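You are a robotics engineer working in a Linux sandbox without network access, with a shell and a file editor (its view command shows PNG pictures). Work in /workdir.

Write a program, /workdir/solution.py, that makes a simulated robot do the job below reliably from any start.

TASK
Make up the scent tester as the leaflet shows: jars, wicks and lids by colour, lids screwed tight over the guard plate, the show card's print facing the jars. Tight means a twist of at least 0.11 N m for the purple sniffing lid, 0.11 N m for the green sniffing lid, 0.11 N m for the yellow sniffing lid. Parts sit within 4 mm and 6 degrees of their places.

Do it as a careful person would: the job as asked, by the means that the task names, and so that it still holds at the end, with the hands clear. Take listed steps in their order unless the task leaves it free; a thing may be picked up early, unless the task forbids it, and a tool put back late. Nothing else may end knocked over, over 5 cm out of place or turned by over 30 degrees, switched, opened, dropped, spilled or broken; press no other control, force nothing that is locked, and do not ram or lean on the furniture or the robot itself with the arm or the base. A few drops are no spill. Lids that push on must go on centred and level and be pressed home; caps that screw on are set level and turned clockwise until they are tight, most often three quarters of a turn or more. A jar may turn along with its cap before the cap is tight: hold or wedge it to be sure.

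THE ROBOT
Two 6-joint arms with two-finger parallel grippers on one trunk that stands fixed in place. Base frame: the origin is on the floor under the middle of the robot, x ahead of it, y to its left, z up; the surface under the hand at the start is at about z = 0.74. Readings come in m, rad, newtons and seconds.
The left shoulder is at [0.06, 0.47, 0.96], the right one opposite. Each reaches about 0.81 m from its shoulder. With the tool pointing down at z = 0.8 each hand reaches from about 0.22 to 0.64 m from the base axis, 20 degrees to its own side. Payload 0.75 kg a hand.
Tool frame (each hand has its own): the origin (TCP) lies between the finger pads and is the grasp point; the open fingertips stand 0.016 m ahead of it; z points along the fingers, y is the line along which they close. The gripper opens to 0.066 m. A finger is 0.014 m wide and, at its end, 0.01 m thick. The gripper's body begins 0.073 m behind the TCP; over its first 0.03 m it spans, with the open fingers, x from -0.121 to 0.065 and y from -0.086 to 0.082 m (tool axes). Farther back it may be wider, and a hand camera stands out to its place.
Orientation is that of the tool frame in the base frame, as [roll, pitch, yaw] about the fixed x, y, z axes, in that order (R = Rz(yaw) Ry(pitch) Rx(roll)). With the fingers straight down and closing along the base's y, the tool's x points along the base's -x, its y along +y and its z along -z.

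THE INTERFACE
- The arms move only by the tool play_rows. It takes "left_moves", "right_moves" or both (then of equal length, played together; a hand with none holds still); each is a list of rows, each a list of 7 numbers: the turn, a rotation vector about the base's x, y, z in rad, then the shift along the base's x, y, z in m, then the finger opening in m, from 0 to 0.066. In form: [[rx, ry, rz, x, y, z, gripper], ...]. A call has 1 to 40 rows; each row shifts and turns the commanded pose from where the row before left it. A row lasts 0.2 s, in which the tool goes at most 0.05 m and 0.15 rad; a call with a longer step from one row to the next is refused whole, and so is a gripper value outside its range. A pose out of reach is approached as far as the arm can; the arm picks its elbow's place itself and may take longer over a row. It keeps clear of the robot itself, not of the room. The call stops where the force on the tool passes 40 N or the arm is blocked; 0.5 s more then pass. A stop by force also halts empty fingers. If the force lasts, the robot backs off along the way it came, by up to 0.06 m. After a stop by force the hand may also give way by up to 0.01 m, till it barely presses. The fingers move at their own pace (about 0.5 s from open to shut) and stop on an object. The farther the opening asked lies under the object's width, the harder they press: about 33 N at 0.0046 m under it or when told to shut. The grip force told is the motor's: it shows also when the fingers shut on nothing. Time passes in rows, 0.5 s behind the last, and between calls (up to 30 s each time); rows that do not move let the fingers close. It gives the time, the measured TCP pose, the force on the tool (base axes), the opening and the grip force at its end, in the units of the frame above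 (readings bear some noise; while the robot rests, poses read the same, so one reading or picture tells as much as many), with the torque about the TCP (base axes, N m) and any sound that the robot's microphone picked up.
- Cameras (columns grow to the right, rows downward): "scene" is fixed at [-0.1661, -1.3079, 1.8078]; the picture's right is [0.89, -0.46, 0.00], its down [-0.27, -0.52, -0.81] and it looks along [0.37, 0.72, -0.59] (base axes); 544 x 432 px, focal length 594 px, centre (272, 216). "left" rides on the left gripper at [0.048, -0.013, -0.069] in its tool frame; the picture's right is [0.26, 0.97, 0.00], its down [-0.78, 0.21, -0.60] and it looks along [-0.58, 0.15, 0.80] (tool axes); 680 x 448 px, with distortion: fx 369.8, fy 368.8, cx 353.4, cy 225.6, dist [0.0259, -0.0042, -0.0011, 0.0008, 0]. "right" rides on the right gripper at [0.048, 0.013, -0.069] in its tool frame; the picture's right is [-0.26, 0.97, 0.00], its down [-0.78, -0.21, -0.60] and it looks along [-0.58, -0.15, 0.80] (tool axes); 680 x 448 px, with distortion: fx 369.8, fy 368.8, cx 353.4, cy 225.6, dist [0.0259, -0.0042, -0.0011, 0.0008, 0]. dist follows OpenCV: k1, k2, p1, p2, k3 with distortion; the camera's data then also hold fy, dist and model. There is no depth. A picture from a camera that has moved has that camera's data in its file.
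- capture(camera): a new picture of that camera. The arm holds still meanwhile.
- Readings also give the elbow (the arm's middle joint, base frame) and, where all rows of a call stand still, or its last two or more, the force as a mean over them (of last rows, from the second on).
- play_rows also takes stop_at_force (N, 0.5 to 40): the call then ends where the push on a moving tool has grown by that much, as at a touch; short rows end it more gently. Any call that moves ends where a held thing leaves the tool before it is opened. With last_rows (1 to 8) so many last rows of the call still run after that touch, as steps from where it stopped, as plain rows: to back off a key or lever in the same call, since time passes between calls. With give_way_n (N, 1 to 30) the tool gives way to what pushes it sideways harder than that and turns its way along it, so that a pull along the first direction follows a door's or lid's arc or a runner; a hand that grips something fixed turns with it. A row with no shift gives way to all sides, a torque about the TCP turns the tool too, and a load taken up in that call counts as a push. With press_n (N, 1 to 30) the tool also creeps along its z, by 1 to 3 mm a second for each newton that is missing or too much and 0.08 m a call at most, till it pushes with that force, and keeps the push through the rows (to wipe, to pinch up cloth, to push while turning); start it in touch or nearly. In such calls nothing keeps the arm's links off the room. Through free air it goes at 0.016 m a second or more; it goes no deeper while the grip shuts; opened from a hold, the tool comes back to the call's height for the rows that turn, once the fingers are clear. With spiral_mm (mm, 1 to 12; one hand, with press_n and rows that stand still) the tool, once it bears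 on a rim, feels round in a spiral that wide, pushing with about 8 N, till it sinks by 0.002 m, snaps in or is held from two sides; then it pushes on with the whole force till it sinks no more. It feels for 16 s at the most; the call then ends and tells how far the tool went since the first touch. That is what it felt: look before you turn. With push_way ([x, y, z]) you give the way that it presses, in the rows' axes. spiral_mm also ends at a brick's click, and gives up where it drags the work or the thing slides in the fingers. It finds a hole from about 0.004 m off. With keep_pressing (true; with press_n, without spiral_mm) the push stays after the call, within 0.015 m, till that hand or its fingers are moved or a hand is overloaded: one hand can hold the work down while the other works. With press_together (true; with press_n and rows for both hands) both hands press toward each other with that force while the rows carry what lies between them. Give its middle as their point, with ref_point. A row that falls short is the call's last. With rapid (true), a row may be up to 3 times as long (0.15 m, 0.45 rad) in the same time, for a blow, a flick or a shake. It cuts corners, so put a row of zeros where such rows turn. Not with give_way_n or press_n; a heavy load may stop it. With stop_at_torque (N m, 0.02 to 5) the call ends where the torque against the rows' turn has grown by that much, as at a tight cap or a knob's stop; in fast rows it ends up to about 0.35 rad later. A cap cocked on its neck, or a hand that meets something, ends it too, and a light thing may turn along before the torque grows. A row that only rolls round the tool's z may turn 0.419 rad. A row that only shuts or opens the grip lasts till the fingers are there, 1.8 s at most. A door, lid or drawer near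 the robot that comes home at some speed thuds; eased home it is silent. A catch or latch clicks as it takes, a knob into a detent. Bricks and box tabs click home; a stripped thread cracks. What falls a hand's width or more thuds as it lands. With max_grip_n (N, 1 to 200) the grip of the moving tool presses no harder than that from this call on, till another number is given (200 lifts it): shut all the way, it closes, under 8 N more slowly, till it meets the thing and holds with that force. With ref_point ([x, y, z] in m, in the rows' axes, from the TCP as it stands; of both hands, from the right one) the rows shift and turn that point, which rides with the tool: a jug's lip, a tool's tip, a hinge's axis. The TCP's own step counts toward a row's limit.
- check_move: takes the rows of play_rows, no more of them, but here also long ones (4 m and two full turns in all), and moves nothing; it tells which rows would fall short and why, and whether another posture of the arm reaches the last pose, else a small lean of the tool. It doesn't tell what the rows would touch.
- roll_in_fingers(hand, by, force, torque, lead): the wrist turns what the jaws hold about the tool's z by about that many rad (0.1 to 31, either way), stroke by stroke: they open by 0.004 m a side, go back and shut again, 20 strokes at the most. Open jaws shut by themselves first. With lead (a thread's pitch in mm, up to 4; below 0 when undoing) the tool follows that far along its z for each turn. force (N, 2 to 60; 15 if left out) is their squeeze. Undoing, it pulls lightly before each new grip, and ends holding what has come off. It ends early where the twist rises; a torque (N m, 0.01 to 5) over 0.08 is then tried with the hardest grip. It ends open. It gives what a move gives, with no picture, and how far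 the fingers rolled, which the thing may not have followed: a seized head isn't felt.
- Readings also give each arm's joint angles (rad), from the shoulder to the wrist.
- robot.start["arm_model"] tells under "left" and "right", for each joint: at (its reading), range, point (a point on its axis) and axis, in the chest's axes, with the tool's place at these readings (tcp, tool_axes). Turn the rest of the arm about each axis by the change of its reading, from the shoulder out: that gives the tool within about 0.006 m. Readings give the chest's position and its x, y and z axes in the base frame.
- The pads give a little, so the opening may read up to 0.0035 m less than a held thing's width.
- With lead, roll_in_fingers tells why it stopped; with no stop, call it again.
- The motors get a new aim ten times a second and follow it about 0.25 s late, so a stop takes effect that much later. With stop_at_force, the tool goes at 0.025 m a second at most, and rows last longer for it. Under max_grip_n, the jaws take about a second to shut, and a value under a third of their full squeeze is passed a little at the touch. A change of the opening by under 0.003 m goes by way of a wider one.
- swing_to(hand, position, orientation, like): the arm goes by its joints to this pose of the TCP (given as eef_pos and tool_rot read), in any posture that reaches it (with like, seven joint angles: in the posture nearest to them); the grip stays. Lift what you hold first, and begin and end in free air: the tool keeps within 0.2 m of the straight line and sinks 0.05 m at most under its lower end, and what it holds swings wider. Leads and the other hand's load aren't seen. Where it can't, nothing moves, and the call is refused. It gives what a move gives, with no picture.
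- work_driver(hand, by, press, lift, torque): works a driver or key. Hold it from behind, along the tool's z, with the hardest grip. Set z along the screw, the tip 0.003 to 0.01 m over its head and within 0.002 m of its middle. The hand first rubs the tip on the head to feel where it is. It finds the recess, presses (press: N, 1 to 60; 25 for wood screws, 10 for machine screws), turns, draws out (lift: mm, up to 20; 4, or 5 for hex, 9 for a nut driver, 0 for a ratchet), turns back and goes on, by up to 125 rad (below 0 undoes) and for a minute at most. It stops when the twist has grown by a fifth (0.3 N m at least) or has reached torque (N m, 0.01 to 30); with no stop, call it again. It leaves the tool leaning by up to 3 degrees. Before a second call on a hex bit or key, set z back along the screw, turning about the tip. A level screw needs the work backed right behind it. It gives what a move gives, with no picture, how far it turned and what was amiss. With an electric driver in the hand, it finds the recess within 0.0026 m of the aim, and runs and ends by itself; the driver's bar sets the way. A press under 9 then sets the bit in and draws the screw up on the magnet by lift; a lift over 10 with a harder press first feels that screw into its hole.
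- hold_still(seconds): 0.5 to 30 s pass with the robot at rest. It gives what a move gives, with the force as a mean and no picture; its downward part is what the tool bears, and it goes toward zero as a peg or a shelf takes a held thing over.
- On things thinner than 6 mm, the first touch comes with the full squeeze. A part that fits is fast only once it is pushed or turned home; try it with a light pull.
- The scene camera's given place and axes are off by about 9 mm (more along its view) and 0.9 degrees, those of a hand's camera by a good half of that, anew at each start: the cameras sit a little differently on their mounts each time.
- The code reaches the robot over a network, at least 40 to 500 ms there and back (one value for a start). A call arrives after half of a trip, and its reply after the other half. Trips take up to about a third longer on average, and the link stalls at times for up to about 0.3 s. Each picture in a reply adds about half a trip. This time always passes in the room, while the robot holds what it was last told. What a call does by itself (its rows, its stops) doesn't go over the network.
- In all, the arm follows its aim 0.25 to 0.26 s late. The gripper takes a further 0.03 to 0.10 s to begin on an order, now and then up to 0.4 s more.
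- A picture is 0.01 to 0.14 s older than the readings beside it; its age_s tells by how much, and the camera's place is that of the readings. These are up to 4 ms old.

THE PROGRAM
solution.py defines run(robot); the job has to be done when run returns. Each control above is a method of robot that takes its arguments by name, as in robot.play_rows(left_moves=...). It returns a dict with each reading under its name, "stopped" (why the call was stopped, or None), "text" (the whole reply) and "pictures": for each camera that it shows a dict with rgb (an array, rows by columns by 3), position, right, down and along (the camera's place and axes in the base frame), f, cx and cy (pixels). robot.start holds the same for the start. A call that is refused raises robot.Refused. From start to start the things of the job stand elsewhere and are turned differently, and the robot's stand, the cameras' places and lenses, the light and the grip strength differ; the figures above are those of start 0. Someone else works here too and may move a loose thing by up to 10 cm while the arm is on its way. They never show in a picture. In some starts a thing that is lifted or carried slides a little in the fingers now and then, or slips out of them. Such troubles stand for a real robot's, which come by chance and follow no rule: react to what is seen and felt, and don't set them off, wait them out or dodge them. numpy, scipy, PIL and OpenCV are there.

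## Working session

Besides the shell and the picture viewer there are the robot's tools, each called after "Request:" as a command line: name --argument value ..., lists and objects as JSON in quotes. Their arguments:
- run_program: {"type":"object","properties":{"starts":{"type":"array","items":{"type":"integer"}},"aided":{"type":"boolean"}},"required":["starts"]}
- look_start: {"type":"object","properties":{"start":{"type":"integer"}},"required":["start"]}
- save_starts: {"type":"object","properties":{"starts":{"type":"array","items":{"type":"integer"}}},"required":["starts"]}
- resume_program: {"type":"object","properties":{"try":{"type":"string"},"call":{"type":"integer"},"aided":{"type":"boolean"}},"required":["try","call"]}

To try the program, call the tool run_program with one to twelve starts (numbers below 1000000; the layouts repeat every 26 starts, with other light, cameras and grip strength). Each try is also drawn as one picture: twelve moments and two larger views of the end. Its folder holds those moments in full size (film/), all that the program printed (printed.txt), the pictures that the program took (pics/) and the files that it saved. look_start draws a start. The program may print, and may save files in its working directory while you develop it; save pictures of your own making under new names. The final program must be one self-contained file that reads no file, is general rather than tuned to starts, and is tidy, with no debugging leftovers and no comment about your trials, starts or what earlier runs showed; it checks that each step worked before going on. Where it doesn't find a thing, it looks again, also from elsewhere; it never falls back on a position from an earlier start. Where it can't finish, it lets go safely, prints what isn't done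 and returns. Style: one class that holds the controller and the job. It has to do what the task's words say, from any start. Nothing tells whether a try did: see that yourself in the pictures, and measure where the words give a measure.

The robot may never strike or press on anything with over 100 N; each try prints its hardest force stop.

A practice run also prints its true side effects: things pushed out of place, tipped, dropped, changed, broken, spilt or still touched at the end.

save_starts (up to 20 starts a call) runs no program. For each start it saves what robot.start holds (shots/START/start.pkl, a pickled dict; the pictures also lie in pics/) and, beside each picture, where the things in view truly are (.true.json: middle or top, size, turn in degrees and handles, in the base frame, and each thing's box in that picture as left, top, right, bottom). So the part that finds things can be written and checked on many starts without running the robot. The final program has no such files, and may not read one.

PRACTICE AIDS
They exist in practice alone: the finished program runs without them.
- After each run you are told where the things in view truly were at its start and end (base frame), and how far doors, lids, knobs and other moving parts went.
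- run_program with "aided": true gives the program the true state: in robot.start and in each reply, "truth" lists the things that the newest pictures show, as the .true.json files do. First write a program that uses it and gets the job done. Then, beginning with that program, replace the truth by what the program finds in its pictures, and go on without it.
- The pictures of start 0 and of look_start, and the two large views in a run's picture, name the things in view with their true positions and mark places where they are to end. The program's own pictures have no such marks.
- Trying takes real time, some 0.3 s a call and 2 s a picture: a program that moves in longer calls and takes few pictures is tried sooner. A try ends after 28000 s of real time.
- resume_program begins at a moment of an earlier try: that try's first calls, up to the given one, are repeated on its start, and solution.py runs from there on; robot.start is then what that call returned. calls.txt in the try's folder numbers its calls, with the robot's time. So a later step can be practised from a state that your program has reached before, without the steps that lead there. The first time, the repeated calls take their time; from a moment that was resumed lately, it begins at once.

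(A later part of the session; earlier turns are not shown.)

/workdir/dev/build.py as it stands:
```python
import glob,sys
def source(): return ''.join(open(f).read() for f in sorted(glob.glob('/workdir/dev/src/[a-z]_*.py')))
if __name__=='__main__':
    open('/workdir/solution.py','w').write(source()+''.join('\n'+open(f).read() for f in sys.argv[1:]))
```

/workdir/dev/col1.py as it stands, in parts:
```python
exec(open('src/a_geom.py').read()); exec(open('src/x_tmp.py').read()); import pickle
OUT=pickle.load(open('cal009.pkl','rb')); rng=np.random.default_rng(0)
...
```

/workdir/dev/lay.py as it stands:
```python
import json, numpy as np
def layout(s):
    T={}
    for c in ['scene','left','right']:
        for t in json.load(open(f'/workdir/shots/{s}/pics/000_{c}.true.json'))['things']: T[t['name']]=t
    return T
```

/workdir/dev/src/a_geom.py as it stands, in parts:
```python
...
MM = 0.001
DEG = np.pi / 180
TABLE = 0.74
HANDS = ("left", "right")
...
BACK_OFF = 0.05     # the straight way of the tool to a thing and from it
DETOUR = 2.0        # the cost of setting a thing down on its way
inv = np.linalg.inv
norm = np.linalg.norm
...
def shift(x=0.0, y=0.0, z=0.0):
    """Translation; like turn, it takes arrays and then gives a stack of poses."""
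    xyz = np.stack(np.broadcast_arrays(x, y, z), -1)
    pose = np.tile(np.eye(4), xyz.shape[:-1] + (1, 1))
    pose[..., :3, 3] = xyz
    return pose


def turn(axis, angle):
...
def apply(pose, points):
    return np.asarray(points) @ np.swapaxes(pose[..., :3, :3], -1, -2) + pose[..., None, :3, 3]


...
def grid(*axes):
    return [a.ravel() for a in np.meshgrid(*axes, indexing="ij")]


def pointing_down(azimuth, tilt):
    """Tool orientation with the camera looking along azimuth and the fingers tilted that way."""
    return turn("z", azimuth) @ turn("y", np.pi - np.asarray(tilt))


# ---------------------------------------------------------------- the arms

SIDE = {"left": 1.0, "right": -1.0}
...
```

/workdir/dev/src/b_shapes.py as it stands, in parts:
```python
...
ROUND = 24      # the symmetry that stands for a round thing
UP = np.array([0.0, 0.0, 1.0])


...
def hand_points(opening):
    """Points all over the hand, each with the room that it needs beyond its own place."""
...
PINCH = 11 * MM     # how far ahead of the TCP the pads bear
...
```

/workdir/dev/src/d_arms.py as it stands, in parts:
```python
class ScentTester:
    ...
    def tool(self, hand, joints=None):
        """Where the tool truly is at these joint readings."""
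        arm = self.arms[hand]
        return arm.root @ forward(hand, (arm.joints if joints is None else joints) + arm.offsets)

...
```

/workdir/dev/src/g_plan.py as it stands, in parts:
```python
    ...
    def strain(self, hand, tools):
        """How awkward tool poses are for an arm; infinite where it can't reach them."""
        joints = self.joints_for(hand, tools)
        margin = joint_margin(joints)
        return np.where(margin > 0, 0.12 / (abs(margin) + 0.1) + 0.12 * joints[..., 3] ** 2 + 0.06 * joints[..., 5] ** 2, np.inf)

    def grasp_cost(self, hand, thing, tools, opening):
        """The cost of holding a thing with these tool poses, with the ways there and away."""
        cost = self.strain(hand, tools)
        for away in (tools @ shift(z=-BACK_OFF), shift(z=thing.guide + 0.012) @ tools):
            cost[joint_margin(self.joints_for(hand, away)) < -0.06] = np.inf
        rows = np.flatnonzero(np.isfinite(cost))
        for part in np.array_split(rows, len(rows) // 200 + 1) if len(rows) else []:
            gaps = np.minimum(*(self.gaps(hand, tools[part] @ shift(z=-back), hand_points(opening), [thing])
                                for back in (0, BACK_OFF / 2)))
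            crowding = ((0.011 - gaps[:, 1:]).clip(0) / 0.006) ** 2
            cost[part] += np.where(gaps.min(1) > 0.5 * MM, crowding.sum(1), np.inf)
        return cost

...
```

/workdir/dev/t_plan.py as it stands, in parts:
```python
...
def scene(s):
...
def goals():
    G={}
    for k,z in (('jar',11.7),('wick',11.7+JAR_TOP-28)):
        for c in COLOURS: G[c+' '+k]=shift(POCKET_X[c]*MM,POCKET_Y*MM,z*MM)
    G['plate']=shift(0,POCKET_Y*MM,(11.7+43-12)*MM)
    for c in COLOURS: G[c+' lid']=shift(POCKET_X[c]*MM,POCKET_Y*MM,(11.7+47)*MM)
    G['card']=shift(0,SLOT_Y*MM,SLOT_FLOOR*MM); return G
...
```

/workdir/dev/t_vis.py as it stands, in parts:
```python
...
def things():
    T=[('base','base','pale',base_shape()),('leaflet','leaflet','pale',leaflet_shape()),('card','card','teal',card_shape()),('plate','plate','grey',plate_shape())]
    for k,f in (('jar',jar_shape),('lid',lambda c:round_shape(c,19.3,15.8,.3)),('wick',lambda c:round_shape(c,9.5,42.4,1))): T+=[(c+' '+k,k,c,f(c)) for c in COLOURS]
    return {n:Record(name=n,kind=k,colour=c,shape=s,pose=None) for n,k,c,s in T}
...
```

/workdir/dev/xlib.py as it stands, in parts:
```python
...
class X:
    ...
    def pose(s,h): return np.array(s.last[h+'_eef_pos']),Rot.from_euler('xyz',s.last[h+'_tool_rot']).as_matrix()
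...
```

```bash
cd /workdir/dev; cat > t_plate.py <<'E'
from t_plan import *
def best(j,th,tools,op):
    r=[]
    for h in HANDS:
        c=j.grasp_cost(h,th,tools,op); r.append(c)
    return np.array(r)
for s in range(26):
    j=scene(s); G=goals(); th=j.things['plate']
    for n in G:
        if 'jar' in n: j.things[n].pose=j.things['base'].pose@G[n]
        if 'wick' in n: j.things[n].pose=None
    out=[]
    T=np.arange(-30,46,2.5)
    for name,xs,azs,op,sk in (('bridge',(-33,33),(90,270),.046,(0,)),('bridge~',(-33,33),(90,270),.05,(-20,-10,0,10,20)),('end',(-88.5,88.5),(90,270),.03,(0,)),('end~',(-88.5,88.5),(90,270),.03,(-20,-10,0,10,20)),('wid',(-75,-45,0,45,75),(0,180),.064,(-20,-10,0,10,20)),('hook',(-66,66),range(0,360,15),.002,(0,)),('mid',(0,),range(0,360,15),.002,(0,))):
        x,az,t,k=grid(xs,azs,T,sk)
        tools=th.pose@shift(x*MM,0,(10+3*abs(np.sin(t*DEG)))*MM)@pointing_down((az+k)*DEG,t*DEG)@shift(z=-PINCH)
        c=best(j,th,tools,op)+(t/31)**2+(k/15)**2; i=np.unravel_index(c.argmin(),c.shape)
        out.append('%s:'%name+('%s%3d/%3d(%4.1f)'%('LR'[i[0]],t[i[1]],k[i[1]],c.min()) if np.isfinite(c.min()) else '--------------'))
    print('%2d'%s,' '.join(out),flush=True)
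E
python3 t_plate.py
```

```text
 0 bridge:R 22/  0( 1.3) bridge~:R 22/  0( 1.3) end:R 22/  0( 2.7) end~:R 27/-10( 2.2) wid:-------------- hook:R 22/  0( 1.1) mid:R 25/  0( 1.3)
 1 bridge:-------------- bridge~:L 32/-20( 4.1) end:L 20/  0( 1.4) end~:L 20/  0( 1.4) wid:L 20/  0( 1.2) hook:L 20/  0( 1.0) mid:L 35/  0( 2.2)
 2 bridge:-------------- bridge~:L 42/-20( 4.8) end:L 35/  0( 2.3) end~:L 30/-10( 2.3) wid:L 40/ 20( 4.7) hook:L 32/  0( 1.9) mid:--------------
 3 bridge:-------------- bridge~:R 42/ 10( 3.7) end:R 27/  0( 1.7) end~:R 27/  0( 1.7) wid:-------------- hook:R 35/  0( 2.0) mid:R 40/  0( 2.7)
 4 bridge:-------------- bridge~:R 30/ 20( 4.4) end:R 25/  0( 1.5) end~:R 25/  0( 1.5) wid:L 32/ 10( 2.6) hook:R 27/  0( 1.4) mid:R 45/  0( 6.9)
 5 bridge:R 35/  0( 3.5) bridge~:R 30/ 10( 2.4) end:R 22/  0( 1.3) end~:R 22/  0( 1.3) wid:-------------- hook:R 27/  0( 1.4) mid:R 35/  0( 2.1)
 6 bridge:-------------- bridge~:R 35/ 20( 6.4) end:R 30/  0( 1.9) end~:R 30/  0( 1.9) wid:L 35/ 20( 4.1) hook:R 30/  0( 1.6) mid:--------------
 7 bridge:L 45/  0( 4.7) bridge~:L 35/-10( 2.8) end:L 25/  0( 1.5) end~:L 25/  0( 1.5) wid:L 42/ 10( 3.7) hook:L 25/  0( 1.4) mid:L 37/  0( 2.6)
 8 bridge:-------------- bridge~:-------------- end:R 37/  0( 8.1) end~:R 32/ 10( 3.7) wid:-------------- hook:R 37/  0( 8.2) mid:--------------
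 9 bridge:-------------- bridge~:-------------- end:-------------- end~:L 42/-10( 3.7) wid:L 37/ 20( 4.4) hook:L 37/  0( 2.3) mid:--------------
10 bridge:-------------- bridge~:L 40/-10( 3.3) end:L 32/  0( 2.1) end~:L 32/  0( 2.1) wid:-------------- hook:L 32/  0( 2.0) mid:L 45/  0( 3.3)
11 bridge:R 20/  0( 1.3) bridge~:R 20/  0( 1.3) end:R 30/  0( 3.6) end~:R 25/-10( 1.8) wid:R 27/-10( 2.8) hook:R 10/  0( 0.8) mid:R 22/  0( 1.2)
12 bridge:-------------- bridge~:-------------- end:-------------- end~:-------------- wid:L 37/ 10( 5.3) hook:L 32/  0( 2.0) mid:--------------
13 bridge:-------------- bridge~:R 37/ 20( 7.1) end:R 30/  0( 2.1) end~:R 30/  0( 2.1) wid:L 45/ 10( 4.1) hook:R 32/  0( 1.9) mid:--------------
14 bridge:R 30/  0( 2.0) bridge~:R 30/  0( 2.0) end:R 22/  0( 2.5) end~:R 25/-10( 2.1) wid:-------------- hook:R 25/  0( 1.3) mid:R 30/  0( 2.0)
15 bridge:L 42/  0( 3.3) bridge~:L 27/-10( 2.3) end:L 12/  0( 0.9) end~:L 12/  0( 0.9) wid:L 15/  0( 0.9) hook:L 15/  0( 0.8) mid:L 30/  0( 1.6)
16 bridge:-------------- bridge~:R 22/ 20( 6.3) end:R 20/  0( 1.1) end~:R 20/  0( 1.1) wid:R 30/-10( 2.7) hook:R 22/  0( 1.1) mid:--------------
17 bridge:-------------- bridge~:-------------- end:L 45/  0( 3.5) end~:L 35/-10( 2.7) wid:L 40/ 20( 4.7) hook:L 35/  0( 2.1) mid:--------------
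18 bridge:R 25/  0( 2.4) bridge~:R 22/ 10( 2.2) end:R 17/  0( 2.7) end~:R 17/ 10( 1.5) wid:-------------- hook:R 22/  0( 1.1) mid:R 30/  0( 1.9)
19 bridge:R 32/  0( 2.4) bridge~:R 30/ 10( 2.3) end:R 37/  0( 2.1) end~:R 30/-10( 2.1) wid:R 42/-20( 4.9) hook:R 20/  0( 1.4) mid:R 32/  0( 2.0)
20 bridge:R 27/  0( 1.6) bridge~:R 27/  0( 1.6) end:R 22/  0( 1.2) end~:R 22/  0( 1.2) wid:-------------- hook:R 22/  0( 1.2) mid:R 30/  0( 1.7)
21 bridge:-------------- bridge~:R 32/ 10( 2.7) end:-------------- end~:R 37/-20( 8.1) wid:-------------- hook:R 30/  0( 2.4) mid:R 37/  0( 5.2)
22 bridge:-------------- bridge~:R 27/ 20( 4.8) end:R 22/  0( 2.2) end~:R 22/  0( 2.2) wid:-------------- hook:R 27/  0( 1.7) mid:R 32/  0( 2.6)
23 bridge:-------------- bridge~:-------------- end:-------------- end~:-------------- wid:-------------- hook:-------------- mid:--------------
24 bridge:R 20/  0( 1.1) bridge~:R 20/  0( 1.1) end:-------------- end~:-------------- wid:R 22/-20( 5.4) hook:R 30/  0( 1.7) mid:R 20/  0( 1.0)
25 bridge:R 17/  0( 1.1) bridge~:R 17/  0( 1.1) end:R 27/  0( 1.4) end~:R 27/  0( 1.4) wid:R 27/-10( 2.3) hook:R 17/  0( 1.0) mid:R 22/  0( 1.1)
```

```bash
cd /workdir/dev; python3 - <<'E'
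p='src/a_geom.py'; s=open(p).read()
s=s.replace('''# ---------------------------------------------------------------- the arms
''','''def backed_off(tool, distance=BACK_OFF):
    """The tool drawn back from its work, half along its fingers and half upward."""
    way = UP - tool[..., :3, 2]
    return shift(*np.moveaxis(distance * way / norm(way, axis=-1, keepdims=True), -1, 0)) @ tool


# ---------------------------------------------------------------- the arms
''').replace('inv = np.linalg.inv','UP = np.array([0.0, 0.0, 1.0])\ninv = np.linalg.inv')
open(p,'w').write(s)
p='src/b_shapes.py'; s=open(p).read().replace('UP = np.array([0.0, 0.0, 1.0])\n',''); open(p,'w').write(s)
p='src/g_plan.py'; s=open(p).read().replace('tools @ shift(z=-BACK_OFF)','backed_off(tools)').replace('tools[part] @ shift(z=-back)','backed_off(tools[part], back)').replace('(0, BACK_OFF / 2)','(0, 0.6 * BACK_OFF)'); open(p,'w').write(s)
E
cat > t_plate.py <<'E'
from t_plan import *
def best(j,th,tools,op,pre):
    r=np.full((2,len(tools)),np.inf)
    for a,h in enumerate(HANDS):
        c=j.strain(h,tools)+pre; o=np.argsort(c); o=o[np.isfinite(c[o])]
        for k in range(0,len(o),150):
            i=o[k:k+150]
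            if c[i[0]]>r.min(): break
            r[a,i]=j.grasp_cost(h,th,tools[i],op)+pre[i]
    return r
for s in range(26):
    j=scene(s); G=goals(); th=j.things['plate']
    for n in G:
        if 'jar' in n: j.things[n].pose=j.things['base'].pose@G[n]
        if 'wick' in n: j.things[n].pose=None
    out=[]
    T=np.arange(-30,46,5)
    for name,xs,ys,azs,op,sk,rs in (('bri',(-33,33),[0],(90,270),.046,(-10,0,10),(-10,0,10)),('end',(-88.5,88.5),[0],(90,270),.026,(0,),range(-25,26,5)),('fla',(-66,0,66),(-20.2,20.2),(0,180),.019,(0,),range(-30,31,5)),('wid',(-75,-45,0,45,75),[0],(0,180),.064,(-10,0,10),(-6,0,6)),('hook',(-66,0,66),[0],range(0,360,20),.002,(0,),range(-30,31,10))):
        x,y,az,t,k,r=grid(xs,ys,azs,T,sk,rs)
        tools=th.pose@shift(x*MM,y*MM,(10+3*abs(np.sin(t*DEG)))*MM)@turn('z',(az+k)*DEG)@turn('x',r*DEG)@pointing_down(0,t*DEG)@shift(z=-PINCH)
        tools[:,2,3]+=np.maximum(0,TABLE+.002-apply(tools,hand_points(op)[:12,:3])[...,2].min(1))
        c=best(j,th,tools,op,(t/31)**2+(k/15)**2+(r/25)**2+(x/80)**2); i=np.unravel_index(c.argmin(),c.shape); m=i[1]
        out.append('%s:'%name+('%s%3d %3d/%3d/%3d(%4.1f)'%('LR'[i[0]],x[m],t[m],k[m],r[m],c.min()) if np.isfinite(c.min()) else '-'*22))
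    print('%2d'%s,' '.join(out),flush=True)
E
time python3 t_plate.py
```

```text
 0 bri:R 33  25/  0/  0( 1.4) end:R 88  25/  0/ -5( 2.5) fla:R  0   5/  0/-20( 1.3) wid:---------------------- hook:R  0  25/  0/  0( 1.3)
 1 bri:L-33  25/-10/-10( 2.6) end:L-88  10/  0/-10( 2.1) fla:L-66  15/  0/ 10( 1.6) wid:L-45  25/  0/  6( 1.8) hook:L-66  20/  0/  0( 1.7)
 2 bri:L 33  40/-10/-10( 3.5) end:L 88  25/  0/-15( 2.9) fla:L 66  15/  0/ 20( 2.5) wid:---------------------- hook:L 66  30/  0/  0( 2.6)
 3 bri:R 33  30/ 10/ 10( 2.8) end:R 88  25/  0/ 10( 2.6) fla:R 66  15/  0/-15( 2.0) wid:R 45  35/-10/ -6( 4.0) hook:R 66  30/  0/-10( 2.5)
 4 bri:R 33  30/ 10/ 10( 2.6) end:R 88  20/  0/ 10( 2.5) fla:L-66  20/  0/ 10( 2.2) wid:L-75  25/ 10/  6( 3.0) hook:R 66  25/  0/  0( 2.1)
 5 bri:R 33  25/  0/ 10( 1.9) end:R 88  20/  0/  5( 2.3) fla:R 66  10/  0/-15( 1.8) wid:---------------------- hook:R 66  25/  0/ 10( 2.0)
 6 bri:R 33  35/ 10/ 10( 4.7) end:R 88  25/  0/ 10( 2.7) fla:L-66  15/  0/ 20( 2.4) wid:L-75  35/ 10/  6( 3.7) hook:R 66  30/  0/  0( 2.3)
 7 bri:L-33  30/  0/-10( 2.4) end:L-88  20/  0/-10( 2.5) fla:L-66  15/  0/ 15( 2.0) wid:L-75  30/ 10/  6( 3.3) hook:L-66  25/  0/  0( 2.1)
 8 bri:---------------------- end:R-88  30/  0/ 10( 3.1) fla:R-66  15/  0/-15( 2.7) wid:---------------------- hook:R-66  20/  0/-20( 4.0)
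 9 bri:---------------------- end:L 88  25/  0/-20( 3.4) fla:L 66  25/  0/ 20( 2.8) wid:L 75  40/ 10/  6( 4.2) hook:L 66  35/  0/  0( 3.0)
10 bri:L 33  40/  0/-10( 3.0) end:R-88  25/  0/ 10( 2.8) fla:R-66  15/  0/-15( 2.1) wid:---------------------- hook:L 66  35/  0/  0( 2.7)
11 bri:R 33  15/  0/ 10( 1.2) end:R 88  30/  0/  5( 3.7) fla:R 66   0/  0/ -5( 1.6) wid:R 45  10/  0/ -6( 2.3) hook:R  0  25/  0/  0( 1.3)
12 bri:---------------------- end:L-88  20/  0/-20( 3.0) fla:L-66  30/  0/ 25( 3.6) wid:L-75  40/  0/  6( 5.0) hook:L-66  30/  0/  0( 2.8)
13 bri:R 33  35/ 10/ 10( 4.7) end:R 88  25/  0/ 10( 3.0) fla:R 66  15/  0/-20( 2.6) wid:L-75  35/ 10/  6( 3.8) hook:R 66  35/  0/  0( 2.7)
14 bri:R 33  25/  0/ 10( 1.8) end:R 88  25/  0/ -5( 2.7) fla:R 66  10/  0/-15( 2.0) wid:---------------------- hook:R  0  30/  0/  0( 2.0)
15 bri:L 33  20/  0/-10( 1.6) end:L 88  10/  0/ -5( 2.0) fla:L 66  10/  0/  5( 1.4) wid:L 45  20/  0/  6( 1.4) hook:L 66  15/  0/  0( 1.5)
16 bri:R 33 -20/ 10/-10( 2.5) end:R 88  15/  0/ 10( 2.2) fla:R 66  10/  0/-15( 1.7) wid:R 45  25/-10/ -6( 2.7) hook:R 66  20/  0/ 10( 1.8)
17 bri:---------------------- end:L-88  25/  0/-15( 3.1) fla:L-66  20/  0/ 20( 2.7) wid:L-75  45/ 10/  6( 4.9) hook:L-66  35/  0/  0( 2.9)
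18 bri:R 33  20/  0/ 10( 1.7) end:R 88  15/  0/  5( 2.9) fla:R 66  15/  0/-10( 2.4) wid:R 75  25/-10/ -6( 5.5) hook:R 66  20/  0/  0( 1.9)
19 bri:R 33  25/  0/ 10( 1.8) end:R 88  35/  0/-10( 3.4) fla:R 66  10/  0/-15( 1.7) wid:---------------------- hook:R  0  35/  0/  0( 2.1)
20 bri:R-33  25/  0/ 10( 1.6) end:R-88  20/  0/  5( 2.4) fla:R  0  10/  0/-20( 1.6) wid:---------------------- hook:R  0  30/  0/  0( 1.7)
21 bri:R 33  30/  0/ 10( 2.2) end:L-88  20/  0/-25( 3.8) fla:R 66   5/  0/-20( 2.2) wid:---------------------- hook:R 66  20/  0/-10( 2.5)
22 bri:R 33  25/ 10/ 10( 2.9) end:R 88  20/  0/ 10( 2.6) fla:R  0   5/  0/-30( 2.4) wid:---------------------- hook:R 66  25/  0/  0( 2.4)
23 bri:---------------------- end:---------------------- fla:R  0  35/  0/-25( 3.3) wid:---------------------- hook:R  0  45/  0/-20( 3.9)
24 bri:R 33  20/  0/  0( 1.3) end:R-88  20/  0/ 25( 3.7) fla:R  0  15/  0/ -5( 1.5) wid:R  0  25/  0/ -6( 2.7) hook:R  0  20/  0/  0( 1.0)
25 bri:R 33  15/  0/  0( 1.5) end:R 88  30/  0/  5( 2.6) fla:R 66  15/  0/-10( 1.7) wid:R  0  25/  0/ -6( 1.8) hook:R  0  25/  0/  0( 1.2)
real	0m47.411s
user	0m46.245s
sys	0m0.232s
```

```bash
cd /workdir/dev; cat > t_card.py <<'E'
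from t_plan import *
for s in range(26):
    j=scene(s); G=goals(); th=j.things['card']; B=j.things['base'].pose
    for n in G:
        if n!='card': j.things[n].pose=B@G[n]
    x,az,t,r,k=grid(np.arange(-70,71,14),(0,180),np.arange(-45,61,7.5),np.arange(-21,22,3),(0,))
    def T(r): return shift(x*MM,0,98*MM)@turn('z',az*DEG)@turn('x',r*DEG)@pointing_down(0,t*DEG)@shift(z=-PINCH)
    own=(t/31)**2+(x/60)**2+(r/6)**2
    pk={h:j.grasp_cost(h,th,th.pose@T(r),.024)+own for h in HANDS}
    pl={}
    for h in HANDS:
        pl[h]=np.repeat(j.grasp_cost(h,th,(B@G['card']@T(0*r))[r==0],.024),15)
    def d(c):
        m=c.argmin(); return '%3d %3d/%3d(%4.1f)'%(x[m],t[m],r[m],c[m]) if np.isfinite(c[m]) else '-'*17
    print('%2d'%s,'pickR',d(pk['right']),'placeR',d(pl['right']+own),'placeL',d(pl['left']+own),'both',d(pk['right']+pl['right']),flush=True)
E
time python3 t_card.py
```

```text
 0 pickR   0   7/  0( 0.5) placeR   0   7/  0( 0.4) placeL ----------------- both   0   7/  0( 0.8)
 1 pickR  14  22/ -3( 1.5) placeR  28  30/  0( 1.8) placeL   0   7/  0( 0.4) both  28  30/  0( 2.6)
 2 pickR  14  15/  0( 0.8) placeR  42  37/  0( 2.7) placeL -14  15/  0( 0.7) both  42  37/  0( 3.1)
 3 pickR  14   7/ -3( 1.0) placeR   0   7/  0( 0.3) placeL  14  15/  0( 1.0) both   0   0/  6( 2.0)
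 4 pickR  42  30/ -6( 3.6) placeR   0   0/  0( 0.3) placeL  14   7/  0( 0.5) both   0  -7/ 15( 7.8)
 5 pickR  14 -15/ 12( 5.4) placeR   0   0/  0( 0.3) placeL ----------------- both  14  15/-12( 5.6)
 6 pickR   0   0/  0( 0.3) placeR  14  15/  0( 0.7) placeL -56  45/  0( 3.8) both  14  15/  0( 1.0)
 7 pickR  14   7/  0( 0.6) placeR   0   0/  0( 0.4) placeL  14  15/  0( 0.7) both  14   7/  0( 1.0)
 8 pickR  14   7/ -6( 2.0) placeR  28  30/  0( 2.0) placeL -42  22/  0( 1.5) both  28 -30/  6( 4.0)
 9 pickR  28 -15/  6( 2.4) placeR  14   7/  0( 0.5) placeL -42  45/  0( 3.5) both  28  15/ -6( 2.7)
10 pickR   0   7/  0( 0.5) placeR   0   0/  0( 0.2) placeL   0   7/  0( 0.4) both   0  -7/  0( 1.0)
11 pickR   0   0/  0( 0.3) placeR  28  22/  0( 1.5) placeL -28  22/  0( 1.1) both  28  22/  0( 1.9)
12 pickR   0   7/  0( 0.6) placeR  14  30/  0( 1.6) placeL -28  37/  0( 2.3) both  42  22/  0( 2.1)
13 pickR   0   0/  0( 0.3) placeR  28  22/  0( 1.5) placeL -28  30/  0( 1.7) both  28  22/  0( 1.9)
14 pickR  28 -15/ -3( 1.5) placeR   0   0/  0( 0.2) placeL  42  37/  0( 2.8) both   0   0/  6( 1.7)
15 pickR   0   7/  0( 0.5) placeR  28  22/  0( 1.3) placeL   0   0/  0( 0.3) both  28  22/  0( 1.7)
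16 pickR   0   0/  0( 0.3) placeR   0   0/  0( 0.3) placeL  42  37/  0( 2.6) both   0   0/  0( 0.6)
17 pickR  14  15/ -3( 1.1) placeR -14  15/  0( 0.8) placeL -14  15/  0( 0.7) both   0  15/ 15( 8.2)
18 pickR   0   0/  0( 0.4) placeR   0   0/  0( 0.3) placeL  28  22/  0( 1.1) both   0   0/  0( 0.7)
19 pickR   0   0/  0( 0.4) placeR   0   0/  0( 0.2) placeL  14   7/  0( 0.4) both   0   0/  0( 0.8)
20 pickR   0   0/  0( 0.3) placeR  14  15/  0( 0.7) placeL -56  45/  0( 4.0) both  14  15/  0( 1.0)
21 pickR   0   0/  0( 0.4) placeR  28  30/  0( 1.7) placeL -42  30/  0( 2.1) both  28  30/  0( 2.1)
22 pickR   0   0/  0( 0.2) placeR   0   0/  0( 0.3) placeL -42  37/  0( 2.9) both   0   0/  0( 0.7)
23 pickR   0   0/  0( 0.4) placeR   0  15/  0( 0.6) placeL -28  30/  0( 1.9) both   0  15/  0( 1.0)
24 pickR   0   0/  0( 0.4) placeR  14  15/  0( 0.7) placeL -70  52/  0( 5.5) both  14  15/  0( 1.1)
25 pickR   0   0/  0( 0.7) placeR ----------------- placeL -14  22/  0( 1.1) both -----------------
real	1m36.749s
user	1m34.953s
sys	0m1.598s
```

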